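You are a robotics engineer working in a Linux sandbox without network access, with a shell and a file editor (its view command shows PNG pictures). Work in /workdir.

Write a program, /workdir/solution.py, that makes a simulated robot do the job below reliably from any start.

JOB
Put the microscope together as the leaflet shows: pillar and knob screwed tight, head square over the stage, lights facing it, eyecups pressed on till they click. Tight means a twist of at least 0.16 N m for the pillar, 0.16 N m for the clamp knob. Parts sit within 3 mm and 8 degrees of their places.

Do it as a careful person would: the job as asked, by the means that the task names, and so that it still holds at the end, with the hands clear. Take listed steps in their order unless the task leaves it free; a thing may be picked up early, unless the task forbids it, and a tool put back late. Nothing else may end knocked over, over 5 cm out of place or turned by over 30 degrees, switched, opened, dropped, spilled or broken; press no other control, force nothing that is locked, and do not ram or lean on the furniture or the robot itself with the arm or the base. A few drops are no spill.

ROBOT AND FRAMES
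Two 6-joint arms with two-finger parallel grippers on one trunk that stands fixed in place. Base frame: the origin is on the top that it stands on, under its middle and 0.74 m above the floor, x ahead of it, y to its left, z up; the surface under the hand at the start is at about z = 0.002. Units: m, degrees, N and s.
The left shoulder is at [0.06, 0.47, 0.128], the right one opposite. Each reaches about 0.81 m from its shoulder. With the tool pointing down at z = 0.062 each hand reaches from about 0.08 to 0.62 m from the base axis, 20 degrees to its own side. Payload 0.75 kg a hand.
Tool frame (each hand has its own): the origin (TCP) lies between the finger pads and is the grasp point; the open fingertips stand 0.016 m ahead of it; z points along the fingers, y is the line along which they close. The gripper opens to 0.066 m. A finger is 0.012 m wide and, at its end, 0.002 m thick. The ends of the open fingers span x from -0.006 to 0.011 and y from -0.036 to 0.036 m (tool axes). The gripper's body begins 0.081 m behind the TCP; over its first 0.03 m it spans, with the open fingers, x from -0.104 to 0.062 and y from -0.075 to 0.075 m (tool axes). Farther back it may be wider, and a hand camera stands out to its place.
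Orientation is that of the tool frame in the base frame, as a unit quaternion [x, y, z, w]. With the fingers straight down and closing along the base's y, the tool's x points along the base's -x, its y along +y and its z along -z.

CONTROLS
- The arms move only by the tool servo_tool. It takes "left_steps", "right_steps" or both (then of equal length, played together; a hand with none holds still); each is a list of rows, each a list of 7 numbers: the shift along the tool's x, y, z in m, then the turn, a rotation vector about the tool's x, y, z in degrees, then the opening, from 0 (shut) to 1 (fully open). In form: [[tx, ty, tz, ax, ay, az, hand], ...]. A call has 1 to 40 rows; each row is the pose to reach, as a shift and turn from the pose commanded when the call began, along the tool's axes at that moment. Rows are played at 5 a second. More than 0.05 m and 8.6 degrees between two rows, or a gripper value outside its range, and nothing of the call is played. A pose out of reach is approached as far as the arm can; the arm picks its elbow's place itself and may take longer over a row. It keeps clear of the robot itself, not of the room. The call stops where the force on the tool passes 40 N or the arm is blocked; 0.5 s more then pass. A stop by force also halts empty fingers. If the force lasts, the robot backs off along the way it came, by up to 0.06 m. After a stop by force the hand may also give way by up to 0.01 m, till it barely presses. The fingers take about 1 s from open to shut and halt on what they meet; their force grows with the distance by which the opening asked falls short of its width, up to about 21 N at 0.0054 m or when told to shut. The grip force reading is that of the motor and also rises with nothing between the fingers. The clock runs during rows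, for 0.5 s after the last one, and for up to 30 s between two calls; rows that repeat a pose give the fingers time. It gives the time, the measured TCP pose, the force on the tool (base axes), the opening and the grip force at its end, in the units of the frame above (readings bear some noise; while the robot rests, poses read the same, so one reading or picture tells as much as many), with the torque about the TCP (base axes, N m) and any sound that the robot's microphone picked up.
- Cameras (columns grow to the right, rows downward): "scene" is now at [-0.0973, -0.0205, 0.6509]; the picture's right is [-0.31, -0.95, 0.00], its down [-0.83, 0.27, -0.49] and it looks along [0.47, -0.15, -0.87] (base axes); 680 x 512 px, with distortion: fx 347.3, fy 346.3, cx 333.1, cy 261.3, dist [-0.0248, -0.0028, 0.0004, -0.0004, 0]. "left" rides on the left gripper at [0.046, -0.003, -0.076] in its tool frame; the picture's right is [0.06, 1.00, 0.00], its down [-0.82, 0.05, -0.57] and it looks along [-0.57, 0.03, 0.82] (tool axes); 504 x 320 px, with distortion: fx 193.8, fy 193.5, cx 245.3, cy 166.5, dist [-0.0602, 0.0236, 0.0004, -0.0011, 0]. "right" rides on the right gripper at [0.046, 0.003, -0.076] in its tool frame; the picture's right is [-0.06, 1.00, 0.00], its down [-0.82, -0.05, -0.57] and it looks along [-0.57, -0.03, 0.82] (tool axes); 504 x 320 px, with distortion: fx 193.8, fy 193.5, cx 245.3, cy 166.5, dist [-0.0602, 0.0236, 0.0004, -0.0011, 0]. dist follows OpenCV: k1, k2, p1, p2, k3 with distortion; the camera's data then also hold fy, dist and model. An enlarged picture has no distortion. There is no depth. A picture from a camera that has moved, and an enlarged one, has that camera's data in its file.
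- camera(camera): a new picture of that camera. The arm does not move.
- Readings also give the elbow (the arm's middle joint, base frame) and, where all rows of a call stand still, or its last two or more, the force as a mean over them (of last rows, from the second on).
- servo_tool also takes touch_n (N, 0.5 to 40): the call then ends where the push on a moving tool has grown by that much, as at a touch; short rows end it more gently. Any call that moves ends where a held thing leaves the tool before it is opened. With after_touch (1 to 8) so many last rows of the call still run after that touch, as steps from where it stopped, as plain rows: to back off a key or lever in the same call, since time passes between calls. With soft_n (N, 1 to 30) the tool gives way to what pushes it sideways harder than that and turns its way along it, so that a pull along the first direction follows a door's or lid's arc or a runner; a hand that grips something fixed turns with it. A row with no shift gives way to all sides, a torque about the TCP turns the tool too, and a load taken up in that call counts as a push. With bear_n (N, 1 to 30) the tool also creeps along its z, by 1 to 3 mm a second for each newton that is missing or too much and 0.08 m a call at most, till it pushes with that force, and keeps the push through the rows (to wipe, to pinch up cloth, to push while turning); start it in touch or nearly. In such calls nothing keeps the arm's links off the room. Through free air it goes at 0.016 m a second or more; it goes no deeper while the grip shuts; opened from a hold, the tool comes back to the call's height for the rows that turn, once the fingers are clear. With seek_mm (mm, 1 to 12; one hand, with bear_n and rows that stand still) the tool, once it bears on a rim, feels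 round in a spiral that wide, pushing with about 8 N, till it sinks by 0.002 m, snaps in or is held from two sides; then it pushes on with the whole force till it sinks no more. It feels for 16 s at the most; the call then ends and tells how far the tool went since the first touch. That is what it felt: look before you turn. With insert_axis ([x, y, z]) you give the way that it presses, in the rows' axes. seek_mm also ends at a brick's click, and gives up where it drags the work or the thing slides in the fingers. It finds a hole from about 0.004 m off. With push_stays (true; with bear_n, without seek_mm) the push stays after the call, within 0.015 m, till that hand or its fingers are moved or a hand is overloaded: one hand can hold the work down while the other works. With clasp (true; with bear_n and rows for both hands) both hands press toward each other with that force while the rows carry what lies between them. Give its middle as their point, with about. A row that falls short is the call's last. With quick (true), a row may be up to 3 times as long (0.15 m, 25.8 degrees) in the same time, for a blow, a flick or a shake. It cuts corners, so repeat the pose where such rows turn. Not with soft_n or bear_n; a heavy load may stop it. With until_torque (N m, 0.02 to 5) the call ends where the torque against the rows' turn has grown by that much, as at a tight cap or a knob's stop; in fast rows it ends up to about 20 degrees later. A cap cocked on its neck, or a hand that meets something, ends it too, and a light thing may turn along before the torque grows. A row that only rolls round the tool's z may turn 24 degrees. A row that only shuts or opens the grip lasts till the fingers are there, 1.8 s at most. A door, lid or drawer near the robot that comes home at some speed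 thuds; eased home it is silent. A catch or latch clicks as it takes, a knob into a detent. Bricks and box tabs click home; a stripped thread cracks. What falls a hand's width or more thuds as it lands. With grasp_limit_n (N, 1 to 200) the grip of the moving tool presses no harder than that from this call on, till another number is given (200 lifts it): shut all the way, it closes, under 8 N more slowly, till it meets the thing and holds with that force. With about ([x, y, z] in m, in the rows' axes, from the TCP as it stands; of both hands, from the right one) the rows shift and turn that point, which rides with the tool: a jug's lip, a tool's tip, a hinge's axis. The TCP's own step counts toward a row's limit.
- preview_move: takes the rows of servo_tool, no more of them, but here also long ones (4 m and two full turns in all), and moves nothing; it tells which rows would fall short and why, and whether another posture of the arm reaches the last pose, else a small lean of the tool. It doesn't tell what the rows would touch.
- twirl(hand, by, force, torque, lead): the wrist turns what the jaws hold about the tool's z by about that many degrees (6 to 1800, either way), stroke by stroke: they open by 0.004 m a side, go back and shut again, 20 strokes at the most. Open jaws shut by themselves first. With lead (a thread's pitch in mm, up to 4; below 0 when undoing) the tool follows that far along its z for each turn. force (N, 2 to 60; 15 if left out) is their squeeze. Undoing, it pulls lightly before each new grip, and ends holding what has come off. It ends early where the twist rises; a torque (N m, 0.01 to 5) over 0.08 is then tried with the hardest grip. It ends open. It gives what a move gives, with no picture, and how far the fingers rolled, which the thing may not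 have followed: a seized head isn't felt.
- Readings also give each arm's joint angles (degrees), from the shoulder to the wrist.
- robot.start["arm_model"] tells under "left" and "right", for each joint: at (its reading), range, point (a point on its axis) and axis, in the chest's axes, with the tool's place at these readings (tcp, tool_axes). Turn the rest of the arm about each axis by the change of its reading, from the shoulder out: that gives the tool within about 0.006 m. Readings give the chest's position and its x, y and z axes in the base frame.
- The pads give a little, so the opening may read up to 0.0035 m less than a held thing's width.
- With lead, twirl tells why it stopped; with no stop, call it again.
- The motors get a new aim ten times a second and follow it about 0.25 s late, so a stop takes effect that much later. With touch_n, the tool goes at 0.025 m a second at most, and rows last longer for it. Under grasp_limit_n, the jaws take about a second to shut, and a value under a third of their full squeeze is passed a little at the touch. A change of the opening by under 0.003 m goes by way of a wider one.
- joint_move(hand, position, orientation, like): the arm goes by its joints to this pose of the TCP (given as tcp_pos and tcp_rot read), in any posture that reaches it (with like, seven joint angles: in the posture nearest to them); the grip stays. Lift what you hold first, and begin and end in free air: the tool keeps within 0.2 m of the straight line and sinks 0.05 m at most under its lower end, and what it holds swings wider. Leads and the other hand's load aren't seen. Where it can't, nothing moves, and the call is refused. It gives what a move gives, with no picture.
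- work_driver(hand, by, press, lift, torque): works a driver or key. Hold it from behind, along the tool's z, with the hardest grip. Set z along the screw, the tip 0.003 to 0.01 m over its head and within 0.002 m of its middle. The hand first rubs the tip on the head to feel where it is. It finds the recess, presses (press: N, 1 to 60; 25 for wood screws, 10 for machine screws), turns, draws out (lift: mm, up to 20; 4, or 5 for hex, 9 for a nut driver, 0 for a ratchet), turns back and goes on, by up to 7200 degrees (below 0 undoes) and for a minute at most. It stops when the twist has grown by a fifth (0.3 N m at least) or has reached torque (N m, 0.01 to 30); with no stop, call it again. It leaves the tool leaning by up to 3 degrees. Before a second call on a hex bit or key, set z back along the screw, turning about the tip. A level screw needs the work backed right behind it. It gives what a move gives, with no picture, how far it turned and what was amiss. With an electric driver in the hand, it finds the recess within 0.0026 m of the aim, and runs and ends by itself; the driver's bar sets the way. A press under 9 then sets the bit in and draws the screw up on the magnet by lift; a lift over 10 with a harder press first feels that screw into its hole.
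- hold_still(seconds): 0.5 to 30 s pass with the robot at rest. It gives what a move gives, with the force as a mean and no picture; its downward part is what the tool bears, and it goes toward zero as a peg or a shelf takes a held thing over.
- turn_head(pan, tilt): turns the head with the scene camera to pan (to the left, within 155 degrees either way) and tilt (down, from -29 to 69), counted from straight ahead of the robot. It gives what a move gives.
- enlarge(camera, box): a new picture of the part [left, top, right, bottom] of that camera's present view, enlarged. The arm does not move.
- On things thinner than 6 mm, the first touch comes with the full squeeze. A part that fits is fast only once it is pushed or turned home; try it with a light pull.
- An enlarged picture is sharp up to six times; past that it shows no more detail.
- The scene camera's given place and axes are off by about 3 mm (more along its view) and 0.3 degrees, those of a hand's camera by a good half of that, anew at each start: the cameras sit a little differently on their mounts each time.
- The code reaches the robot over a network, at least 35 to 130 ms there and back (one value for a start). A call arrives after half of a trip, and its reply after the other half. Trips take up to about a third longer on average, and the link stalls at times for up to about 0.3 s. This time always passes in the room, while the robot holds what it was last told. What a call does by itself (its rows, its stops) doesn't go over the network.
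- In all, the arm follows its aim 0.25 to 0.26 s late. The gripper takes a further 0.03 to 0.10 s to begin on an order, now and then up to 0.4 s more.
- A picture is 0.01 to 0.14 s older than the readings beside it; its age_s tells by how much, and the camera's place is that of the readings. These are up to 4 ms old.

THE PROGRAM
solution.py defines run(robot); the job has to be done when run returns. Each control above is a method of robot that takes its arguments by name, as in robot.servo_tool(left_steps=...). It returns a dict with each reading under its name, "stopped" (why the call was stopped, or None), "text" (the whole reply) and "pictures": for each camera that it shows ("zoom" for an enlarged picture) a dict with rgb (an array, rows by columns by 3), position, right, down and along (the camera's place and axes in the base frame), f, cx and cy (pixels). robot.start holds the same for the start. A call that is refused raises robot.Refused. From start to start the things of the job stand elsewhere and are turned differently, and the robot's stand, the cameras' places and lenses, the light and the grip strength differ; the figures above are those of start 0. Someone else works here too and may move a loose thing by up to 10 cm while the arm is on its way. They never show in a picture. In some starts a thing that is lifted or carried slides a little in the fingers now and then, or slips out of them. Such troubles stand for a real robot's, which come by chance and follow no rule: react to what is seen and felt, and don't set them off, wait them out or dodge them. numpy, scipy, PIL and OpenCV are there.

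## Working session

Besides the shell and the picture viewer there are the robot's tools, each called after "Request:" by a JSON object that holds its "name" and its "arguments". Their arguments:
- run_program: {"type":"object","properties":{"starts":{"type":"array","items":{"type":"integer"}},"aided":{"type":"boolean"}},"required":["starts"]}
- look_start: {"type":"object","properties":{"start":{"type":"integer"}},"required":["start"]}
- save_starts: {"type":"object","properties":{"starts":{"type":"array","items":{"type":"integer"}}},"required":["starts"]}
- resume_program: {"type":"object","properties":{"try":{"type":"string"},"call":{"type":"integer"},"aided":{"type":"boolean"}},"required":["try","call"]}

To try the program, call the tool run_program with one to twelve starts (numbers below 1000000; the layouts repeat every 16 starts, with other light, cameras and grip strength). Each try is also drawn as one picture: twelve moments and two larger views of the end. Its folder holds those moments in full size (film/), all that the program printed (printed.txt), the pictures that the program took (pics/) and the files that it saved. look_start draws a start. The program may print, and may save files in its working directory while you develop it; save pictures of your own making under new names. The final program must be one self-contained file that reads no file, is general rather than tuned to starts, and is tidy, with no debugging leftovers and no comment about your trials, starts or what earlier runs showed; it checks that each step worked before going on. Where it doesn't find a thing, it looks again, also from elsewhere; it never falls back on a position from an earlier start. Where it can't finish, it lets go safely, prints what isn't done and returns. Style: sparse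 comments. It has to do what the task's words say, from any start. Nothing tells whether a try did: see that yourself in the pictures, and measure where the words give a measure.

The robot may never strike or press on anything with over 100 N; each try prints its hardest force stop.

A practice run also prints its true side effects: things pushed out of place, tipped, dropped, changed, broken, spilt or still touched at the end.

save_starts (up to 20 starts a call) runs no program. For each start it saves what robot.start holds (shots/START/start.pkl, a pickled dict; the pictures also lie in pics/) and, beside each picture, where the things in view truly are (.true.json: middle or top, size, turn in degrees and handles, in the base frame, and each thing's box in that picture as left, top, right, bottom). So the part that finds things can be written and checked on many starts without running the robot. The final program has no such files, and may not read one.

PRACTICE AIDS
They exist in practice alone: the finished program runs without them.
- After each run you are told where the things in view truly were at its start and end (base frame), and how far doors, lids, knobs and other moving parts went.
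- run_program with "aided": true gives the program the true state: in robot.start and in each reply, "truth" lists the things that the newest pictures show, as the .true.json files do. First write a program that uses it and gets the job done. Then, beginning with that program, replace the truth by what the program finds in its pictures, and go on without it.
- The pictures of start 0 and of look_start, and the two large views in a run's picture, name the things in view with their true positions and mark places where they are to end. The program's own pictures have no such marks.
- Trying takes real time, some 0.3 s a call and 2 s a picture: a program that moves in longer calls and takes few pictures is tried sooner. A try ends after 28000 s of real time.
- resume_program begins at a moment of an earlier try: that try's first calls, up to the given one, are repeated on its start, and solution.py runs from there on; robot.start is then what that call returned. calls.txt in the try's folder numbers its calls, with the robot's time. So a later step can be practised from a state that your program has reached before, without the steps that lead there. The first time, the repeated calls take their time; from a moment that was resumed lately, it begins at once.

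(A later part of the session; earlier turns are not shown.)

```bash
cd /workdir; cat src/g_arm.py; cat src/d_parts.py
```

```text
# ---------------------------------------------------------------- the arms

WIDEST = 0.066
PLAY = vec(0.32, 0.46, 0.53, 0.21, 0.11, 0.33)  # degrees by which friction keeps each joint behind its aim
STIFFNESS = 2000  # N for each m by which the aim lies too deep
SAG = vec(0, -0.65, -0.55, 0.1, 0, 0)


class Trouble(Exception):
    pass


def fell_short(reply):
    return 'out of reach' in reply['text']


def zoom_box(view, points, border):
    at = view.project(points)
    low, high = np.maximum(at.min(0) - border, 0), np.minimum(at.max(0) + border, view.size)
    return [int(v) for v in np.r_[low, high]] if np.all(high - low > 12) else None


class Eye(Body):
    """One of the robot's cameras, on the head or on an arm."""

    def __init__(self, robot, name, picture, hand=None):
        super().__init__(parent=hand)
        self.robot, self.name = robot, name
        self.T, self.white = camera_pose(picture), white_of(picture)
        self.lens = view_of(picture, self, self.white)

    def view(self, balance=False):
        picture = self.robot.camera(camera=self.name)['pictures'][self.name]
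        if balance:
            self.white = white_of(picture)
        return view_of(picture, self, self.white)

    def zoom(self, points, border=8):
        """A list with an enlarged view of the points, or with none if they are out of sight."""
        box = zoom_box(self.lens, points, border)
        return [view_of(self.robot.enlarge(camera=self.name, box=box)['pictures']['zoom'], self, self.white)] if box else []

    def tiles(self, box, across, down):
        us, vs = np.linspace(box[0], box[2], across + 1), np.linspace(box[1], box[3], down + 1)
        pairs = [np.array([[us[i], vs[j]], [us[i + 1], vs[j + 1]]]) for i in range(across) for j in range(down)]
        return [view for pair in pairs for view in self.zoom(self.lens.eye + self.lens.rays(pair), 3)]


class Arm:
    """An arm, with a running estimate of how its true joints and hand differ from their readings."""

    def __init__(self, robot, side):
        self.robot, self.side = robot, side
        self.hand = Body(PALM)
        self.fingers = [Body(mesh, parent=self.hand) for mesh in FINGERS]
        self.error = np.zeros(12)
        self.spread = np.diag(np.r_[1.2, 1.2, 1.5, 2.2, 2.5, 2.5, [3 * MM] * 3, [0.006] * 3] ** 2)
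        self.q, self.held, self.grasp, self.opening = None, None, None, WIDEST
        self.calibrated, self.clicked, self.drags = False, False, []
        self.read(robot.start)
        self.aim, self.play = self.q, PLAY
        self.eye = Eye(robot, side, robot.start['pictures'][side], self.hand)

    @property
    def T(self):
        return self.hand.T

    def true(self, q):
        return moved(chain(self.side, q + self.error[:6])[0], self.error[6:])

    def reach(self, poses, margin=1.0):
        """The readings at which the hand truly has these poses; NaN where it can't."""
        q = joints_for(self.side, rot(-self.error[9:]) @ poses[..., :3, :3], poses[..., :3, 3] - self.error[6:9]) - self.error[:6]
        good = np.all((q > LIMITS[:, 0] + margin) & (q < LIMITS[:, 1] - margin), -1) & (q[..., 4] > 8)
        return np.where(good[..., None], q, np.nan)

    def joints(self, T, margin=1.0):
        q = self.reach(T, margin)
        return None if np.isnan(q).any() else q

    def near(self, T):
        q = self.joints(T, -5)
        if q is None:
            raise Trouble(f'the {self.side} arm does not reach')
        return q

    def note(self, T, q):
        """Takes up a reading of the tool's pose, with joint angles that are near it."""
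        weight = np.repeat([1 / (0.1 * MM), 1 / 0.001], 3)
        J = weight[:, None] * jacobian(self.side, q)
        q = q + np.linalg.solve(J.T @ J + np.eye(6) / 0.3 ** 2, J.T @ (weight * gap(chain(self.side, q)[0], T)))
        if self.q is not None:
            travel = np.abs(q - self.q)
            self.spread += np.diag(np.r_[0.03 ** 2 * (travel + travel.mean()), np.repeat([0.1 * MM, 0.0002], 3) ** 2 * (travel.sum() + 10)])
        self.q, self.hand.T = q, self.true(q)

    def read(self, reply):
        value = lambda name: reply[f'{self.side}_{name}']
        self.note(pose(Rotation.from_quat(value('tcp_rot')).as_matrix(), value('tcp_pos')),
                  np.delete(value('joint angles'), 2) * MIRROR[self.side])
        self.width, self.force, self.torque = value('grip_width'), vec(*value('force')), vec(*value('torque'))
        for finger, sign in zip(self.fingers, (1, -1)):
            finger.local = shift(0, sign * self.width / 2, 0)
        return reply

    def slopes(self):
        return np.hstack([jacobian(self.side, self.q + self.error[:6]), np.eye(6)])

    def doubt(self):
        A = self.slopes()
        return np.linalg.inv(A @ self.spread @ A.T)

    def learn(self, covariance):
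        """Takes up the hand's pose as the pictures have just shown it."""
        A, seen = self.slopes(), self.T
        before = A @ self.spread @ A.T
        gain = self.spread @ A.T @ np.linalg.inv(before)
        self.error += gain @ gap(self.true(self.q), seen)
        self.error[6:] += gap(self.true(self.q), seen)
        self.spread += gain @ (covariance + np.linalg.inv(doubt(0.4, 0.12)) - before) @ gain.T

    def links(self):
        """Bodies that enclose the upper arm and the forearm."""
        places = chain(self.side, self.q)[1]
        return [Body(LINK, pose(swing(EZ, b - a), a)) for a, b in zip(places[1:3], places[2:4])]

    def servo(self, rows, **options):
        reply = self.read(self.robot.servo_tool(**{self.side + '_steps': [[float(v) for v in row] for row in rows]}, **options))
        self.clicked |= any(f'heard: {sound}' in reply['text'] for sound in ('snap', 'click'))
        if 'commanded pose is now the measured' in reply['text']:
            self.aim = self.q - SAG
        elif fell_short(reply):
            self.aim = self.q
        return reply

    def stay(self, rows=1, **options):
        return self.servo([[0] * 6 + [self.opening / WIDEST]] * rows, **options)

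    def grip(self, opening, newtons=200):
        self.opening = min(opening, WIDEST)
        self.stay(2, grasp_limit_n=newtons)

    def press(self, newtons, rows=5, slide=np.zeros(3), **options):
        """Pushes straight down, at one place or along a level slide."""
        now, lower, onward = (chain(self.side, q)[0] for q in (self.q, *(self.near(shift(d) @ self.T) for d in (-0.01 * EZ, slide))))
        axis, step = (apply(inv(now), T[:3, 3]) for T in (lower, onward))
        steps = [np.r_[step * k / rows, 0, 0, 0, self.opening / WIDEST] for k in range(1, rows + 1)]
        reply = self.servo(np.round(steps, 6), bear_n=newtons, insert_axis=[float(v) for v in unit(axis)], **options)
        sunk = self.near(raised(self.T, -newtons / STIFFNESS))
        if not reply['stopped']:
            self.aim = sunk + np.clip(8 * (sunk - self.q), -self.play, self.play)

    def relax(self):
        """Takes the aim back to where the arm stands, so that it presses on nothing."""
        step = inv(chain(self.side, self.aim + SAG)[0]) @ chain(self.side, self.q + SAG)[0]
        self.aim = self.q
        self.servo([np.r_[step[:3, 3], np.degrees(rotvec(step)), self.opening / WIDEST] * np.r_[[s] * 6, 1] for s in (0.5, 1)])

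    def roll(self, to, stride=23, **options):
        """Turns the last joint to that angle; tells whether something stopped it."""
        steps = np.linspace(0, to - self.aim[5], int(abs(to - self.aim[5]) / stride) + 2)[1:]
        stopped = self.servo([[0, 0, 0, 0, 0, a, self.opening / WIDEST] for a in steps], **options)['stopped']
        self.aim = np.r_[self.aim[:5], self.q[5]]
        return bool(stopped)

    def twist(self, degrees):
        """Turns a little further, and gives the twist on the held part, without the wrist's own drag."""
        self.servo([[0, 0, 0, 0, 0, degrees, self.opening / WIDEST]])
        self.aim = self.aim + np.r_[0, 0, 0, 0, 0, degrees]
        return self.torque[2] - np.clip(np.median(self.drags or [0.1]), 0.04, 0.2)

    def follow(self, path, touching=False):
        """Plays joint angles, a row each, aiming ahead of the joints' friction."""
        while len(path):
            part, path = path[:20], path[20:]
            start, before, rows, play = self.q, self.q, [], self.play
            lead = old_lead = np.clip(self.aim - self.q, -play, play)
            origin = inv(chain(self.side, self.aim + SAG)[0])
            for q in part:
                lead = np.clip(lead + 8 * (q - before), -play, play)
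                step, before, self.aim = origin @ chain(self.side, q + lead + SAG)[0], q, q + lead
                rows.append(np.r_[step[:3, 3], np.degrees(rotvec(step)), self.opening / WIDEST])
            reply = self.servo(rows)
            if reply['stopped']:
                raise Trouble(f'the {self.side} arm was stopped: {reply["stopped"]}')
            if fell_short(reply):
                if norm(gap(self.T, self.true(before))[:3]) > 0.008:
                    raise Trouble(f'the {self.side} arm falls short')
            elif not touching:
                if np.abs(before - start).max() < 2:
                    beyond = np.clip((self.q - before) * np.sign(lead), -0.2, 0.2) * (np.abs(lead - old_lead) > 1.5 * play)
                    self.play = np.clip(play - 0.2 * beyond, 0.4 * PLAY, 1.4 * PLAY)
                driven = (np.abs(self.q - start) > 0.25) & (np.abs(lead) == play)
                self.aim = self.q + np.where(driven, np.sign(lead) * self.play, np.clip(self.aim - self.q, -self.play, self.play))

    def paced(self, stations, stride):
        """Rows through the joint angles of the stations, with a gentle start and end."""
        fine = np.concatenate([np.linspace(a, b, int(np.abs(b - a).max() / 4) + 2) for a, b in zip(stations, stations[1:])])
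        poses = [chain(self.side, q)[0] for q in fine]
        steps = np.array([gap(a, b) for a, b in zip(poses, poses[1:])])
        cost = np.maximum(np.linalg.norm(steps[:, :3], axis=1) / stride, np.degrees(np.linalg.norm(steps[:, 3:], axis=1)) / 6.5)
        way = np.r_[0, np.cumsum(cost + 1e-9)]
        speeds = np.r_[0.5, np.ones(int(way[-1])), 0.5] if way[-1] > 0.2 else np.ones(1)
        marks = np.cumsum(speeds) / speeds.sum() * way[-1]
        return np.column_stack([np.interp(marks, way, column) for column in fine.T])

    def line(self, A, B, margin=1.0):
        """Joint angles along the straight line between two poses, or None."""
        d = gap(A, B)
        stations = [self.joints(moved(A, d * s), margin) for s in np.linspace(0, 1, int(norm(d[:3]) / 0.015) + 2)]
        if any(q is None for q in stations) or np.abs(np.diff(stations, axis=0)).max() > 45:
            return None
        return stations

    def glide(self, T, stride=0.015, touching=False):
        stations = self.line(self.T, T, -5)
        if stations is None:
            raise Trouble(f'the {self.side} arm has no straight way')
        self.follow(self.paced([self.q] + stations[1:], stride), touching)

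    def settle(self, T, mm=0.8, point=np.zeros(3)):
        """Brings a point that rides on the hand to its place."""
        for tries in range(6):
            miss = apply(T, point) - apply(self.T, point)
            slack = mm * (1 + 0.1 * tries)
            if norm(miss * (1, 1, 0.6)) < slack * MM and np.degrees(norm(gap(self.T, T)[3:])) < max(slack, 0.8):
                break
            self.glide(T)


# ---------------------------------------------------------------- the parts (sizes in mm)

STAGE, STUD, SOCKET, TUBE = -35.1, 61.9, 54.1, 31.0
NECK = [(0, 0, 36.8), (0, 0, 54.2), (3.9, 0, 62.3), (10, 0, 64.6)]


def socket(x, y, foot, top, colour):
    walls = [piece([(r, z)], colour, shift(x, y, 0), (half - r,) * 2, 12)[0]
             for r, half, z in ((5.5, 9.9, foot), (5.5, 9.9, top), (0.8, 6.7, top), (0.1, 5.2, top - 1.5), (0.1, 5.2, foot))]
    return np.concatenate(walls), [colour] * 4


MESHES = {
    'base': Mesh(
        piece([(0, 0), (21.6, 0), (21.6, 17), (0, 17)], WHITE, half=(48.4, 71.4), sides=16),
        piece([(36, 17), (36, 21), (32, 21), (30.5, 19.5), (30.5, 18.5), (0, 18.5)], [WHITE] * 4 + [BLACK], shift(0, STAGE, 0)),
        piece([(20.2, 17), (20.2, 20), (4.6, 20), (4.6, 30), (0, 30)], [WHITE, WHITE, STEEL, STEEL], shift(0, STUD, 0), sides=24),
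        *[socket(x, STAGE, 17, 28.4, BLACK) for x in (-SOCKET, SOCKET)]),
    'plate': Mesh(piece([(0, 0), (29.8, 0), (29.8, 8), (0, 8)], BLUE, sides=48)),
    'light': Mesh(
        block((-4.75, -4.75, 0), (4.75, 4.75, 10), STEEL),
        piece([(0, 10), (7.8, 10), (7.8, 33.9), (5, 36.8), (0, 36.8)], BLACK, sides=24),
        *[rod(a, b, 2.8, STEEL) for a, b in zip(NECK, NECK[1:])],
        piece([(0, 0), (4.4, 0), (6.9, 4.1), (6.9, 14.8), (5, 14.8), (0, 14.8)], [BLACK] * 4 + [STEEL],
              pose(rot(EY, 128), (9.2, 0, 64.8)), sides=24)),
    'pillar': Mesh(piece([(0, 0), (15, 0), (15, 95), (10, 95), (10, 138), (3.6, 138), (3.6, 148), (0, 148)], STEEL)),
    'bracket': Mesh(
        piece([(10.2, 0), (17, 0), (17, 44.5), (10.2, 44.5), (10.2, 0)], WHITE, shift(0, STUD - STAGE, 0)),
        piece([(25.3, 13.5), (31, 13.5), (31, 30), (25.3, 30), (25.3, 13.5)], WHITE),
        block((-15.8, 28.4, 1), (15.8, 82.5, 43.4), WHITE),
        *[rod((s * 15.9, 47.3, 23.6), (s * 28.5, 47.3, 23.6), 13.8, BLACK, 24) for s in (-1, 1)]),
    'knob': Mesh(piece([(0, 0), (9.9, 0), (9.9, 12.1), (16.6, 12.1), (16.6, 21.2), (14.9, 23), (0, 23)], BLACK)),
    'head': Mesh(
        piece([(0, 0), (24.3, 0), (24.3, 10.5), (24.3, 15), (24.3, 42.3)], [BLACK, BLACK, WOOD, BLACK]),
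        piece([(0, 42.3), (16, 42.3), (16, 74.6), (11, 79.7), (0, 79.7)], WHITE, half=(32, 11.5), sides=16),
        *[piece([(14.9, 79.7), (14.9, 103), (12.6, 103), (11.6, 101), (11.6, 81), (0, 81)], BLACK, shift(x, 0, 0))
          for x in (-TUBE, TUBE)]),
    'eyepiece': Mesh(piece([(0, 0), (11.35, 0), (11.35, 18.8), (14.7, 18.8), (14.7, 32.8), (12.9, 32.8), (12.9, 37.3),
                            (11.8, 39.2), (8, 39.2), (0, 39.2)], [STEEL] * 2 + [BLACK] * 6 + [BLUE])),
    'eyecup': Mesh(piece([(13.8, 0), (16.5, 0), (16.5, 5), (19, 18.8), (15.5, 18.8), (13.8, 5), (13.8, 0)],
                         [GREY, BLACK, BLACK, GREY, GREY, GREY])),
    'rack': Mesh(
        piece([(0, 0), (3, 0), (3, 10), (0, 10)], WOOD, half=(25, 82), sides=8),
        *[socket(0, y, 10, 22, WOOD) for y in (-61, 0)], rod((0, 61, 10), (0, 61, 20), 5, WOOD)),
}
COUNT = {'base': 1, 'head': 1, 'bracket': 1, 'rack': 1, 'pillar': 1, 'plate': 1, 'eyepiece': 2, 'eyecup': 2, 'knob': 1, 'light': 2}
ROUND = ('plate', 'pillar', 'knob', 'eyepiece', 'eyecup')
FLAT = ('rack', 'plate')

# The directions in a part that can point up when it rests: the usual ones, and those after a fall.
USUAL = {kind: [EZ] for kind in COUNT} | {
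    'pillar': [EZ, vec(1, 0, 0)],
    'light': [vec(-0.96, 0, 0.28)] + [vec(x, s * y, z) for x, y, z in ((-0.07, 1, 0.02), (-0.7, 0.7, 0.1), (0.6, 0.8, 0)) for s in (-1, 1)]}
FALLEN = {
    'eyepiece': [vec(1, 0, -0.17), vec(1, 0, 0), -EZ], 'eyecup': [vec(1, 0, -0.13), -EZ], 'knob': [vec(1, 0, -0.5), EX, -EZ],
    'head': [EY, -EY, -EZ], 'bracket': [-EZ, vec(1, 0.15, 0), vec(-1, 0.15, 0)]}

FINGER = [(-81, -25, 22, 5.7, 21.5), (-61, -25, 23, 5.7, 21.5), (-54, -26, 29, 5, 21), (-47, -24, 27, 4.4, 19),
          (-41, -22, 20.5, 3.8, 17), (16.3, -2.5, 7.7, 0, 2.6)]
FINGERS = [Mesh(loft(FINGER, ROBOT)), Mesh(loft([(z, x0, x1, -y1, -y0) for z, x0, x1, y0, y1 in FINGER], ROBOT))]
PALM = Mesh(block((-32, -75, -111), (32, 75, -81), ROBOT), block((30, -16, -111), (62, 16, -64), ROBOT),
            block((-104, -30, -155), (-30, 30, -88), ROBOT), block((-45, -45, -240), (45, 45, -111), ROBOT))
MAST = Mesh(piece([(50, 0), (50, 45), (38, 50), (27, 75), (27, 110), (0, 110)], ROBOT, shift(4, 0, 0)),
            rod((0, 0, 100), (-150, 0, 500), 15, ROBOT))
FOOT = Mesh(piece([(105, 0), (105, 25), (68, 25), (68, 170), (0, 170)], ROBOT))
LINK = Mesh(rod((0, 0, -50), (0, 0, 350), 60, ROBOT))


def resting(kind, up, yaw=0.0, at=(0, 0), floor=0.001):
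    """The pose of a part that lies on the floor with its middle over a point."""
    mesh, R = MESHES[kind], rot(EZ, yaw) @ swing(up, EZ)
    return pose(R, np.r_[at[:2] - (R @ mesh.middle)[:2], floor - (mesh.points @ R[2]).min()])
```

```bash
cd /workdir; cat dev/hook.py dev/inject.py dev/off.py dev/x.py dev/build.sh; cat src/b_kin.py; nproc; free -g | head -2; df -h /workdir | tail -1
```

```text
# ---- development only
import pickle, os, time, glob, traceback
np.set_printoptions(precision=1, suppress=True, linewidth=200)
KIND={'microscope base':'base','gooseneck light':'light','stage plate':'plate','focus bracket':'bracket','microscope head':'head','eyepiece':'eyepiece','pillar':'pillar','clamp knob':'knob','eyecup':'eyecup'}
LOG = open('log.txt', 'w')
def log(*a): print(f'[{Spy.n} {Spy.t:.0f}s]', *a, file=LOG, flush=True)
class Spy:
    n = 0; t = 0; truth = []; views = []
    def __init__(self, robot): self.r = robot; self.start = robot.start; self.Refused = robot.Refused
    def __getattr__(self, name):
        def call(**k):
            if Spy.n > 1700: raise RuntimeError('too many calls')
            try: r = getattr(self.r, name)(**k)
            except self.Refused as e:
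                Spy.n += 1; log('REFUSED', name, e); raise
            Spy.n += 1; Spy.t = r.get('time_s', Spy.t)
            if r.get('truth') and k.get('camera') == 'scene':
                Spy.truth = r['truth']
            if name not in ('camera', 'enlarge', 'turn_head'):
                extra = {a: np.round(b, 2).tolist() if isinstance(b, list) else b for a, b in k.items() if not a.endswith('steps') and a not in ('grasp_limit_n', 'insert_axis')}
                s = 'left' if 'left_steps' in k or k.get('hand') == 'left' else 'right'
                keep = [l for l in r['text'].splitlines() if not l.startswith(('left_', 'right_', 'left joints', 'right joints', 'chest', 'head pan', 'truth', 'time_s'))]
                if extra or r.get('stopped') or keep:
                    log('    >', name, extra, 'F', r.get(s + '_mean force', r[s + '_force']), 'Tq', r[s + '_torque'], 'w', r[s + '_grip_width'], '|', ' / '.join(keep)[:400])
            return r
        return call
def draw(view, bodies, others=(), k=1):
    im = (np.clip(view.rgb * 0.85, 0, 1) ** 0.7 * 255).astype(np.uint8)
    im = cv2.resize(im, None, fx=k, fy=k, interpolation=cv2.INTER_CUBIC)
    for b in bodies:
        o = Outline(view, b, list(bodies) + list(others), spacing=5, most=500)
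        o.search(3)
        for p, t, fa in zip(o.at, o.match(1.2)[1], o.faint):
            cv2.circle(im, tuple(np.round(((p + .5) * k - .5) * 16).astype(int)), 12, ((0, 255, 255) if fa else (0, 255, 0)) if t > .25 else ((255, 0, 255) if fa else (255, 0, 0)), -1, cv2.LINE_AA, 4)
    return im
def strip(ims, name, h=320):
    ims = [cv2.resize(i, (i.shape[1] * h // i.shape[0], h), interpolation=cv2.INTER_AREA) for i in ims]
    cv2.imwrite(name, np.hstack(ims)[..., ::-1])
def pr(d): return f'{d[:3] * 1000} {np.degrees(d[3:])}'
def wrap_log(cls, name, after=None, before=None):
    f = getattr(cls, name)
    def g(self, *a, **k):
        t0 = time.process_time()
        if before: before(self, *a, **k)
        r = f(self, *a, **k)
        if after:
            cpu = time.process_time() - t0
            log(name, after(self, r, *a), f'cpu {cpu:.0f}' * (cpu > 3))
        return r
    setattr(cls, name, g)
wrap_log(Bench, 'sight', before=lambda s, arm, views, *a: setattr(Spy, 'views', views))
_look = Bench.look
def look(self, arm, subjects, *a, **k):
    T0 = arm.T; L = {b: b.local for b in subjects}; q = None
    try:
        q = _look(self, arm, subjects, *a, **k)
        log('  look', arm.side[0], 'hand', pr(gap(T0, arm.T)), '|', ' | '.join(f'{b.kind} q={q[b]:.2f} {pr(gap(L[b], b.local))}' for b in subjects))
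        return q
    finally:
        strip([draw(v, self.parts + arm.fingers, self.robot_bodies()) for v in Spy.views], f'look{Spy.n:04d}{"x" * (q is None)}.jpg')
Bench.look = look
_map_of = map_of
def map_of(*a):
    Spy.top = _map_of(*a); return Spy.top
def show_map(s, r, *a):
    strip([draw(Spy.top, s.parts, s.robot_bodies())], f'map{Spy.n:04d}.jpg', 800)
    return 'missing ' + str([p.kind for p in s.missing])
def mv(m): return f'{m.arm.side} lean {m.grasp.lean} depth {m.grasp.depth} open {m.grasp.opening*1000:.0f} ' + (f'q {m.arm.joints(m.start @ m.grasp.tool)}' if m.start is not None else '') + (f' -> {m.arm.joints(m.end @ m.grasp.tool)} end {m.end[:3,3]*1000}' if m.end is not None else '') if m.arm else 'none'
def truth(bench, parts):
    if not Spy.truth: return
    bench.robot.camera(camera='scene')
    for p in parts:
        ts = [t for t in Spy.truth if KIND.get(t['name']) == p.kind]
        if ts:
            t = min(ts, key=lambda t: norm(vec(*t['centre']) - p.middle))
            log('      truth', p.kind, 'est-true', (p.middle - t['centre']) * 1000, 'true', t['centre'], 'yaw', t.get('yaw'), f'(est {heading(p.T[:3,0]):.1f})', 'tilt', t.get('tilt'), f'(est {angle(p.T[:3,2],EZ):.1f})', t.get('foot_top_z'))
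for n in 'survey', 'review', 'search': wrap_log(Bench, n, show_map)
wrap_log(Bench, 'calibrate', lambda s, r, arm: f'{arm.side} {arm.error[:6]} {arm.error[6:9]*1000} eye {arm.eye.local[:3,3]*1000}')
wrap_log(Bench, 'inspect', lambda s, r, p: truth(s, [p]))
wrap_log(Handler, 'plan', lambda s, r, part, *a: f'{part.kind} at {part.middle*1000} cost {r[0]:.2f} direct {r[2]} ' + mv(r[1]))
wrap_log(Handler, 'aside', lambda s, r, part, *a: f'{part.kind} at {part.middle*1000} ' + mv(r))
wrap_log(Handler, 'pick', lambda s, r, part, m: f'{part.kind} width {m.arm.width*1000:.1f} of {m.grasp.width*1000:.1f}')
wrap_log(Handler, 'lower', lambda s, r, *a: f'{r*1000:.1f}', before=lambda s, arm, *a, **k: (log('  before lower: in hand', arm.held.local[:3,3]*1000, np.degrees(np.arcsin(arm.held.local[:2,2]))), truth(s, [arm.held, s.base])))
wrap_log(Handler, 'set_down', lambda s, r, arm, T: truth(s, [s.latest]))
wrap_log(Job, 'catches', lambda s, r, *a: r)
wrap_log(Job, 'click', lambda s, r, *a: r)
wrap_log(Job, 'screw', lambda s, r, *a: r)
wrap_log(Job, 'fasten', lambda s, r, arm, seat: (truth(s, [seat.part, s.base]), seat.kind, seat.miss(seat.part)[0] * 1000, np.round(seat.miss(seat.part)[1:], 1), [(t.kind, t.miss(t.part, True)[0] * 1000, round(t.miss(t.part, True)[2], 1)) for t in s.seats if t.part and t.kind in ('head', 'bracket')])[1:])
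wrap_log(Job, 'recover', before=lambda s, e: log('RECOVER', repr(e), '\n' + ''.join(traceback.format_tb(e.__traceback__)[-3:])))
wrap_log(Job, 'fill', before=lambda s, seats: (log('==== STEP', seats[0].kind), save(s, 'step_' + seats[0].kind)))
wrap_log(Job, 'refasten', before=lambda s, seat: (log('==== REFASTEN', seat.kind), save(s, 'refasten_' + seat.kind)))
wrap_log(Job, 'tighten', lambda s, r, arm, seat: (r, seat.turned, np.round(arm.drags, 2).tolist(), yaws(s)), before=lambda s, arm, seat: log('tighten from', seat.turned, yaws(s)))
wrap_log(Job, 'square', lambda s, r, arm, seat: (s.head.miss(s.head.part, True)[0] * 1000, s.head.miss(s.head.part, True)[2]))
wrap_log(Arm, 'twist', lambda s, r, d: f'{d} q5 {s.q[5]:.1f} -> {r:.2f}')
def yaws(b):
    if not Spy.truth: return ''
    b.robot.camera(camera='scene')
    return {t['name'].split()[-1]: t['yaw'] for t in Spy.truth if t['name'] in ('clamp knob', 'focus bracket', 'pillar', 'microscope base')}
wrap_log(Handler, 'drag', lambda s, r, part: part.middle * 1000, before=lambda s, part: log('DRAG', part.middle * 1000))
_find_slip = find_slip
def find_slip(arm, *a):
    L = arm.held.local; r = _find_slip(arm, *a); log('  find_slip', arm.held.kind, r, pr(gap(L, arm.held.local))); return r
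wrap_log(Arm, 'roll', lambda s, r, *a: f'{r} q5 {s.q[5]:.0f} T {s.T[:3,3]*1000} tq {s.torque[2]} F {s.force} w {s.width*1000:.1f}')
_find_side = find_side
def find_side(light, *a):
    T = light.T; _find_side(light, *a); turn = heading((inv(T) @ light.T)[:3, 0])
    if abs(turn) > 15: log('  find_side turned', round(turn), 'up', light.T[2, :3], 'lowest', round(lowest(light) * 1000, 1))
Misjudged.__init__ = lambda s: log('MISJUDGED')
_glide = Arm.glide
def glide(self, T, *a, **k):
    d0 = gap(self.T, T); _glide(self, T, *a, **k); log('      glide', pr(d0), '->', pr(gap(self.T, T)), 'F', self.force)
Arm.glide = glide
ALL_MESHES = dict(MESHES, palm=PALM, f0=FINGERS[0], f1=FINGERS[1], link=LINK)
def save(bench, name):
    class P(pickle.Pickler):
        def persistent_id(self, o):
            if isinstance(o, Spy): return ('robot',)
            if isinstance(o, Mesh): return ('mesh', [k for k, m in ALL_MESHES.items() if m is o][0])
            if isinstance(o, type) and o.__name__ in globals() and globals()[o.__name__] is o and o.__module__ == Bench.__module__: return ('cls', o.__name__)
    with open(f'{name}_{Spy.n}.pkl', 'wb') as f: P(f).dump(bench)
def load(robot, path):
    class U(pickle.Unpickler):
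        def persistent_load(self, p): return robot if p[0] == 'robot' else ALL_MESHES[p[1]] if p[0] == 'mesh' else globals()[p[1]]
    path = glob.glob('/workdir/runs/' + path)[0]
    b = U(open(path, 'rb')).load(); Spy.n = int(path.split('_')[-1][:-4])
    r = robot.hold_still(seconds=0.5)
    for arm in b.arms.values(): old = arm.q; arm.read(r); arm.aim = arm.aim + arm.q - old
    return b
RESUME = None
_run = run
def run(robot):
    robot = Spy(robot)
    try:
        if RESUME:
            job = load(robot, RESUME); job.assemble(); job.leave()
        else: _run(robot)
    except Exception:
        log(traceback.format_exc()); raise
    log('END')

# ---- fault injection, development only
FAULTS = []
_carry = Bench.carry
def carry(self, arm, T):
    if arm.held and arm.held.kind in FAULTS and not any(s.part is arm.held for s in self.seats):
        FAULTS.remove(arm.held.kind)
        path = arm.paced(route(self.room(arm.held), arm, T, apply(arm.held.local, arm.held.mesh.skin[::3])), 0.03)
        arm.follow(path[:max(2, int(len(path) * CHANCE.uniform(0.15, 0.6)))])
        log('INJECT drop', arm.held.kind, arm.held.middle * 1000, 'lowest', round(lowest(arm.held) * 1000))
        arm.servo([[0] * 6 + [1]] * 2); arm.grip(0)
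        raise Trouble('injected drop')
    return _carry(self, arm, T)
Bench.carry = carry
_fill = Job.fill
def fill(self, seats):
    if 'base@' + seats[0].kind in FAULTS:
        FAULTS.remove('base@' + seats[0].kind)
        self.base.T = shift(level(CHANCE.uniform(0, 360)) * CHANCE.uniform(0.02, 0.07)) @ turned(self.base.T, EZ, CHANCE.uniform(-20, 20))
        log('INJECT base belief moved')
    return _fill(self, seats)
Job.fill = fill
_run2 = run
def run(robot):
    global CHANCE
    CHANCE = np.random.default_rng(int(robot.start['pictures']['scene']['rgb'].sum()))
    FAULTS.extend(CHANCE.choice(['head', 'head', 'head', 'bracket', 'bracket', 'pillar', 'plate', 'light', 'knob', 'eyepiece', 'eyepiece', 'eyecup', 'eyecup', 'base@light', 'base@bracket', 'base@eyepiece'], 3, replace=False))
    FAULTS[:] = sorted(set(str(f) for f in FAULTS))
    log('FAULTS', FAULTS)
    _run2(robot)
_look2 = Bench.look
def look(self, arm, subjects, focus, *a, **k):
    q = _look2(self, arm, subjects, focus, *a, **k)
    if arm.held in subjects and CHANCE.random() < 0.08:
        self.kept = (arm.side, [(v.rgb.astype(np.float16), v.f, v.centre, v.camera) for v in Spy.views]); save(self, 'held_' + arm.held.kind); self.kept = None
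    return q
Bench.look = look
import os; os.environ['OMP_NUM_THREADS']=os.environ['OPENBLAS_NUM_THREADS']='1'
exec(open('/workdir/dev/lib.py').read())
class Fake:
    def __init__(s,n): s.start=pickle.load(open(f'/workdir/shots/{n}/start.pkl','rb'))
def offline(n):
    b=Job(Fake(n)); L=pickle.load(open(f'/workdir/dev/layout{n}.pkl','rb'))
    
    for k,T in L['parts']:
        p=next(p for p in b.missing if p.kind==k); p.T=T; b.missing.remove(p); b.parts.append(p)
    b.walls=L['walls']; b.spots=L['spots']; b.scene=Body(None,L['cam'])
    for arm in b.arms.values():
        T=pointing_down(arm.side,PARK[arm.side]); arm.note(T,arm.joints(T))
    def inspect(p):
        t=cKDTree(np.vstack([apply(o.T,o.mesh.skin) for o in b.parts if o.kind=='rack']))
        while lowest(p)<0 or (t.query(apply(p.T,p.mesh.skin))[0]<0.0012).sum()>6: p.T=shift(unit(b.scene.T[:3,3]-p.middle)*0.0005)@p.T
        b.inspected.append(p)
    b.inspect=inspect
    return b
ALL_MESHES = dict(MESHES, palm=PALM, f0=FINGERS[0], f1=FINGERS[1], link=LINK)
def load(path):
    class U(pickle.Unpickler):
        def persistent_load(self, p): return None if p[0] == 'robot' else ALL_MESHES[p[1]] if p[0] == 'mesh' else globals()[p[1]]
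    return U(open(glob.glob('/workdir/runs/'+path)[0], 'rb')).load()
def S(x,y,z,yaw=0): return pose(rot(EZ,yaw),vec(x,y,z)*MM)
def pic(run,name):
    d=f'/workdir/runs/{run}/pics/{name}'; j=json.load(open(d+'.json')); j['rgb']=cv2.imread(d+'.png')[...,::-1].copy()
    if 'f' not in j: j['f']=j['fx']
    return j
def names(run): return sorted(os.path.basename(f)[:-4] for f in glob.glob(f'/workdir/runs/{run}/pics/*.png'))
def chart_at(run,b,first):
    ns=names(run); k=[i for i,n in enumerate(ns) if int(n.split('_')[0])==first][0]
    return [view_of(pic(run,n),b.scene,b.scene.white) for n in ns[k:k+10]]

def run(robot):
    import pickle
    robot.start['pictures'] = {s: robot.camera(camera=s)['pictures'][s] for s in ('right', 'left')}
    arms = {s: Arm(robot, s) for s in ('right', 'left')}
    for s, arm in arms.items():
        out = arm.T[:3, 3] - SHOULDER[s]
        lifted = SHOULDER[s] * (1, 1, 0) + level(heading(out)) * min(norm(out[:2]), 0.38) + EZ * max(0.3, arm.T[2, 3])
        arm.follow(arm.paced([arm.q] + [arm.near(pointing_down(s, p)) for p in (lifted, PARK[s])], 0.04))
    arm = arms['right']
    arm.follow(arm.paced([arm.q, arm.near(pointing_down('right', (0.25, -0.12, 0.25)))], 0.04))
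    C = chain('right', arm.aim + SAG)[0]
    def rows(*poses):
        o = inv(C)
        return [[float(v) for v in np.r_[(o @ P)[:3, 3], np.degrees(rotvec(o @ P)), 1]] for P in poses]
    rng = np.random.default_rng(1); data = []
    while len(data) < 300:
        out = level(rng.uniform(-100, 60))
        z = rot(level(rng.uniform(0, 360)), rng.uniform(0, 1) * 55) @ -EZ
        if z @ out > 0.2: continue
        R = tool_axes(z, level(rng.uniform(0, 360)))
        h = rng.uniform(0.02, 0.05) if len(data) < 220 else rng.uniform(0.05, 0.3)
        line = [pose(R, out * d + EZ * h) for d in np.arange(0.19, 0.025, -0.005)]
        qs = [arm.joints(T, 4) for T in line]
        n = next((k for k, q in enumerate(qs) if q is None or q[4] < 18), len(qs))
        if n < 30 or np.abs(np.diff(qs[:n], axis=0)).max() > 20: continue
        mids = [chain('right', arm.q + (qs[0] - arm.q) * s)[0] for s in np.linspace(0, 1, 8)[1:-1]]
        try: t = robot.preview_move(right_steps=rows(*mids, *line[:n]))['text']
        except robot.Refused as e: t = 'REFUSED ' + str(e)
        data.append((line[:n], t))
    pickle.dump((data, C, arm.T), open('prev.pkl', 'wb'))
#!/bin/sh
cd /workdir && cat src/*.py "$@" > solution.py && python -m py_compile solution.py


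SHOULDER = {'left': vec(0.06, 0.47, 0.128), 'right': vec(0.06, -0.47, 0.128)}
UPPER_ARM, FOREARM, HAND = vec(0.06, 0, 0.3), 0.3, 0.2
LIMITS = np.array([[-175, 175], [-104, 70], [2, 178], [-175, 175], [-105, 126], [-175, 175]], float)
MIRROR = {'left': vec(-1, 1, 1, -1, 1, -1), 'right': np.ones(6)}
FLANGE = np.column_stack([-EZ, EY, EX])


def chain(side, q):
    """The tool's pose, and each joint's place and axis, at joint angles q."""
    R0 = rot(EZ, q[0])
    R2 = R0 @ rot(EY, q[1] + q[2] - 90)
    R4 = R2 @ rot(EX, q[3]) @ rot(EY, q[4])
    shoulder = SHOULDER[side]
    elbow = shoulder + R0 @ rot(EY, q[1]) @ UPPER_ARM
    wrist = elbow + FOREARM * R2[:, 0]
    tool = pose(R4 @ rot(EX, q[5]) @ FLANGE, wrist + HAND * R4[:, 0])
    places = np.array([shoulder, shoulder, elbow, wrist, wrist, wrist])
    return tool, places, np.array([EZ, R0[:, 1], R0[:, 1], R2[:, 0], R4[:, 1], R4[:, 0]])


def jacobian(side, q):
    T, places, axes = chain(side, q)
    return np.radians(np.vstack([np.cross(axes, T[:3, 3] - places).T, axes.T]))


def joints_for(side, R, p):
    """Joint angles for tool poses (elbow up, wrist bent down); NaN where they are too far."""
    x, y, z = np.moveaxis(p - HAND * R[..., 2] - SHOULDER[side], -1, 0)
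    upper, d, lean = norm(UPPER_ARM), np.sqrt(x * x + y * y + z * z), np.arctan2(UPPER_ARM[0], UPPER_ARM[2])
    d = np.where((d > 0.1) & (d < upper + FOREARM - 0.002), d, np.nan)
    q0 = np.arctan2(y, x)
    q1 = np.arctan2(np.hypot(x, y), z) - np.arccos((upper ** 2 + d ** 2 - FOREARM ** 2) / (2 * upper * d)) - lean
    q2 = np.arccos((d ** 2 - upper ** 2 - FOREARM ** 2) / (2 * upper * FOREARM)) + lean
    along = np.stack([np.cos(q0) * np.sin(q1 + q2), np.sin(q0) * np.sin(q1 + q2), np.cos(q1 + q2)], -1)
    across = np.stack([-np.sin(q0), np.cos(q0), 0 * q0], -1)
    M = np.stack([along, across, np.cross(along, across)], -2) @ R @ FLANGE.T
    return np.degrees(np.stack([q0, q1, q2, np.arctan2(M[..., 1, 0], -M[..., 2, 0]), np.arccos(np.clip(M[..., 0, 0], -1, 1)),
                                np.arctan2(M[..., 0, 1], M[..., 0, 2])], -1))
2
               total        used        free      shared  buff/cache   available
Mem:               3           0           3           0           0           3
/dev/vda        252G   13G   69G  16% /
```

```bash
cd /workdir; for s in 74 67 71 17 72 66 64 68; do echo $s $(ls runs/033_start$s/*.pkl | xargs -n1 basename | sed 's/.pkl//' | sort -t_ -k3 -n | tail -6); done
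```

```text
74 step_pillar_441 step_pillar_453 step_pillar_465 step_pillar_477 step_pillar_489 step_pillar_501
67 step_knob_496 step_knob_508 step_knob_520 step_knob_532 step_knob_544 step_knob_556
71 step_knob_609 step_knob_631 step_knob_653 step_knob_675 step_knob_699 step_knob_720
17 step_head_794 step_head_806 step_head_818 step_head_830 step_head_842 step_head_854
72 step_head_1015 step_head_1027 step_head_1039 step_head_1051 step_head_1063 step_head_1075
66 step_bracket_480 step_bracket_493 step_bracket_506 step_bracket_519 step_bracket_532 step_bracket_545
64 step_light_50 step_light_83 step_light_120 step_light_154 step_light_199 step_light_227
68 step_plate_15 step_light_50 step_light_86 step_light_123
```

```bash
cd /workdir; cat src/f_scan.py; sed -n 1,98p src/a_geom.py | grep -n "^def \|^class \|^[A-Z]" 
```

```text
# ---------------------------------------------------------------- finding parts

MAP_SCALE = 1100
DOWN = np.column_stack([-EY, -EX, -EZ])


def map_of(views, area):
    """The views of one camera, joined as if it had looked straight down at the area (x0, x1, y0, y1)."""
    x0, x1, y0, y1 = area
    eye = views[0].eye
    size = int((y1 - y0) * MAP_SCALE), int((x1 - x0) * MAP_SCALE)
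    top = View(np.zeros((size[1], size[0], 3), np.float32), eye[2] * MAP_SCALE,
               vec(y1 - eye[1], x1 - eye[0]) * MAP_SCALE, Body(local=pose(DOWN, eye)))
    top.seen = np.zeros(size[::-1], bool)
    for view in views:
        H = view.K @ view.camera.T[:3, :3].T @ DOWN @ np.linalg.inv(top.K)
        rgb, seen = (cv2.warpPerspective(a, H, size, flags=cv2.INTER_LINEAR | cv2.WARP_INVERSE_MAP)
                     for a in (view.rgb, np.ones(view.rgb.shape[:2], np.float32)))
        seen = seen > 0.999
        top.rgb[seen] = rgb[seen]
        top.seen |= seen
    return top


def edge_maps(top):
    """For each material and each of 16 directions, how well an edge of it shows near each pixel."""
    gx, gy = (cv2.Sobel(top.rgb, -1, *d) / 4 for d in ((1, 0), (0, 1)))
    xx, yy, xy = (np.sum(a * b, 2) for a, b in ((gx, gx), (gy, gy), (gx, gy)))
    slope = np.sqrt((xx + yy + np.hypot(xx - yy, 2 * xy)) / 2) * cv2.erode(top.seen.astype(np.uint8), np.ones((7, 7)))
    v, u = np.nonzero(slope > 0.04)
    turn = np.arctan2(2 * xy[v, u], (xx - yy)[v, u]) / 2
    at, normal = np.column_stack([u, v]), np.column_stack([np.cos(turn), np.sin(turn)])
    pick = lambda a, k: a[tuple(np.clip(np.round(at + k * normal), 0, top.size - 1).astype(int).T[::-1])]
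    ridge = slope[v, u] >= np.maximum(pick(slope, 1), pick(slope, -1))
    sides = pick(top.rgb, -2.3)[ridge], pick(top.rgb, 2.3)[ridge]
    v, u, turn = v[ridge], u[ridge], turn[ridge] * 8 / np.pi
    maps = np.zeros((ROBOT, 16) + slope.shape, np.uint8)
    for material in range(ROBOT):
        for flip in (0, 1):
            weight = edge_weight(sides[flip], sides[1 - flip], slope[v, u], np.full(len(v), material), np.full(len(v), NOTHING))
            for k in (-1, 0, 1):
                way = np.round(turn).astype(int) + k
                maps[material, (way + 8 * flip) % 16, v, u] = 255 * weight * ramp(np.abs(way - turn), 1.6, 0.7)
        for layer in maps[material]:
            layer[:] = np.maximum(cv2.dilate(layer, np.ones((3, 3))), cv2.dilate(layer, np.ones((7, 7))) // 4 * 3)
    return maps


def scan(top, maps, kind, ups, area, floor, most):
    """The likeliest poses of a part in the area, from laying its outline over the edge maps."""
    mesh, eye = MESHES[kind], top.eye
    step = 0.003 if mesh.radius < 0.05 else 0.004
    x, y = np.meshgrid(np.arange(area[0], area[1], step), np.arange(area[2], area[3], step))
    spots = ((eye[1] - y) + 1j * (eye[0] - x)).ravel().astype(np.complex64)
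    probe = View(np.empty((4000, 4000, 0)), top.f, vec(2000, 2000), top.camera)
    height, width = maps.shape[2:]
    band = np.round(np.abs(spots) / (0.25 * eye[2]) - 0.5)
    found = []
    for up in ups:
        still = kind in ROUND and abs(up[2]) == 1
        yaws = [0] if still else np.linspace(0, 360, int(np.clip(900 * mesh.radius, 24, 80)), endpoint=False)
        for b in np.unique(band):
            radius, here = (b + 0.5) * 0.25 * eye[2], spots[band == b]
            far, outward = np.abs(here), here / (np.abs(here) + 1e-9)
            turn = np.angle(here) * 8 / np.pi
            for yaw in yaws:
                body = Body(mesh, resting(kind, up, yaw, eye[:2] - (0, radius), floor))
                o = Outline(probe, body, spacing=3, most=120)
                k = np.flatnonzero(~o.faint)
                k = k[np.argsort(np.arange(len(k)) * 0.618 % 1)]
                points = apply(body.T, o.local[k]) - eye
                offset = (-points[:, 1] - radius - 1j * points[:, 0]).astype(np.complex64)
                gain = (-top.f / points[:, 2]).astype(np.float32)
                way = np.arctan2(o.normal[k, 1], o.normal[k, 0]) * 8 / np.pi + 8 * (o.sides[0, k] > o.sides[1, k]) + 32.5
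                material = o.sides[:, k].min(0)
                alive, total = np.arange(len(here)), np.zeros(len(here))
                for part, need in ((slice(0, 5), 0.25), (slice(5, 16), 0.35), (slice(16, None), 0.4)):
                    p = (far[alive, None] + offset[part]) * gain[part] * outward[alive, None]
                    u = np.clip(p.real + top.centre[0] + 0.5, 0, width - 1).astype(int)
                    v = np.clip(p.imag + top.centre[1] + 0.5, 0, height - 1).astype(int)
                    total[alive] += maps[material[part], (turn[alive, None] + way[part]).astype(int) & 15, v, u].sum(1)
                    alive = alive[total[alive] > need * 255 * min(part.stop or len(k), len(k))]
                for i in alive[np.argsort(-total[alive])[:40]]:
                    found.append((total[i] / 255 / len(k), up, yaw - turn[i] * 22.5, eye[:2] - (here[i].imag, here[i].real)))
    poses = []
    for _, up, yaw, at in sorted(found, key=lambda f: -f[0])[:1500]:
        T = resting(kind, up, yaw, at, floor)
        if all(apart(kind, T, other) > 0.012 for other in poses):
            poses.append(T)
            if len(poses) == most:
                break
    return poses


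def apart(kind, A, B):
    """How far the farthest point of a part moves from one pose to the other."""
    points = MESHES[kind].points[::7]
    if kind in ROUND:
        points = points * EZ
    return float(np.linalg.norm(apply(A, points) - apply(B, points), axis=1).max())


def colour_share(view, body, others):
    """How much of the body's visible surface has its proper colour, and how much of it is in view."""
    points = apply(body.T, body.mesh.skin[::max(1, len(body.mesh.skin) // 300)])
    at = view.project(points)
    rays = view.rays(at)
    _, colour, _, who = cast(view.scene(body, others), view.eye, rays)
    mine = (who == 0) & view.shows(at)
    if not mine.any():
        return 0.0, 0.0
    return float(likeness(view.sample(at[None, mine])[0])[np.arange(mine.sum()), colour[mine]].mean()), float(mine.mean())


def quality(view, body, others):
    """From 0 to 1: how well the view bears out that the body is where it is thought to be."""
    o = Outline(view, body, others, spacing=4)
    if len(o.at) < 12:
        return 0.0
    width = max(1.2, 0.4 * view.scale(body.middle) * MM)
    o.search(3 * width)
    found = ramp(o.match(width)[1] / np.where(o.faint, 0.4, 1), 0.1, 0.7)
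    weight = np.where(o.faint, 0.3, 1)
    colours, visible = colour_share(view, body, others)
    return float(found @ weight / (weight.sum() + 2) * ramp(colours, 0.3, 0.85) * ramp(visible, -0.5, 0.6))


def lying_doubt(body):
    """What is known of a part's pose from its lying on the table, or on something low."""
    if abs(body.T[2, 2]) < 0.9:
        along = unit(body.T[:3, 2] * (1, 1, 0) + 1e-6)
        return doubt((6, 6, 2), (25, 6, 20), np.column_stack([along, np.cross(EZ, along), EZ]))
    return doubt((6, 6, 0.7), (1.5, 1.5, 0.3) if body.kind in ROUND else (0.3, 0.3, 20))


def detect(top, wanted, known, area, ups=USUAL, floor=0.001, guesses=()):
    """Bodies for the wanted kinds, the plainest ones first; a guess is a kind, a pose, and how much it is favoured."""
    maps, offers = edge_maps(top), []
    for kind in dict.fromkeys(wanted):
        poses = scan(top, maps, kind, ups.get(kind, []), area, floor, 24 if kind == 'light' else 8)
        for T, favour in [(T, 0.0) for T in poses] + [(T, favour) for k, T, favour in guesses if k == kind]:
            body = Body(MESHES[kind], T, kind=kind)
            body.favour = favour
            fit([top], [body], {body: lying_doubt(body)}, known, (4, 2.5, 1.5), most=150)
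            offers.append(body)
    wanted, bodies = list(wanted), []
    while offers:
        others = known + bodies
        scores = [quality(top, b, others) for b in offers]
        best = offers[int(np.argmax([s * (1 + 2 * b.mesh.radius + b.favour) for s, b in zip(scores, offers)]))]
        best.score = scores[offers.index(best)]
        if best.score < 0.45:
            break
        offers.remove(best)
        if not any(overlap(top, best, b) for b in others if b.kind == best.kind or not best.favour):
            bodies.append(best)
            wanted.remove(best.kind)
        offers = [b for b in offers if b.kind in wanted]
    return bodies


def overlap(view, a, b):
    """Whether two bodies claim the same room or, if they are alike, the same piece of the view."""
    a, b = sorted((a, b), key=lambda body: body.mesh.radius)
    if norm(a.middle - b.middle) > a.mesh.radius + b.mesh.radius or {a.kind, b.kind} in [{'light', kind} for kind in FLAT]:
        return False
    mine, its = (apply(body.T, body.mesh.skin) for body in (a, b))
    if a.kind == b.kind and np.mean(cKDTree(view.project(its)).query(view.project(mine))[0] < 2) > 0.6:
        return True
    return np.mean(cKDTree(its).query(mine)[0] < 0.004) > (0.3 if a.kind != 'light' or b.kind == 'light' else 0.5)


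def find_side(light, known, views, others):
    """Finds which way a light's head points, if the views do not bear out the pose that it is thought to have."""
    before, best = light.T, (-1.0, None)
    for turn in (0, 45, -45, 90, -90, 135, -135, 180):
        light.T = before @ pose(rot(EZ, turn))
        fit(views, [light], {light: known}, others, (8, 5, 3, 1.5), most=100)
        scores = sorted(quality(view, light, others) for view in views)[-2:]
        best = max(best, (np.mean(scores) + 0.04 * (turn == 0) + 20 * min(lowest(light) + 0.002, 0), light.local), key=lambda b: b[0])
        if best[0] > 0.9:
            break
    light.local = best[1]


def lowest(body):
    return apply(body.T, body.mesh.points)[:, 2].min()
10:MM = 0.001
11:EX, EY, EZ = np.eye(3)
14:def vec(*a):
18:def unit(v):
22:def norm(v):
26:def rot(axis, degrees=None):
31:def rotvec(R):
35:def pose(R=None, p=None):
44:def shift(*p):
48:def inv(T):
52:def apply(T, points):
56:def gap(A, B):
61:def moved(T, d):
65:def turned(T, axis, degrees, about=None):
71:def angle(a, b):
75:def swing(a, b):
83:def heading(v):
87:def level(degrees):
91:def wrap(degrees):
95:def tool_axes(along, closing):
```

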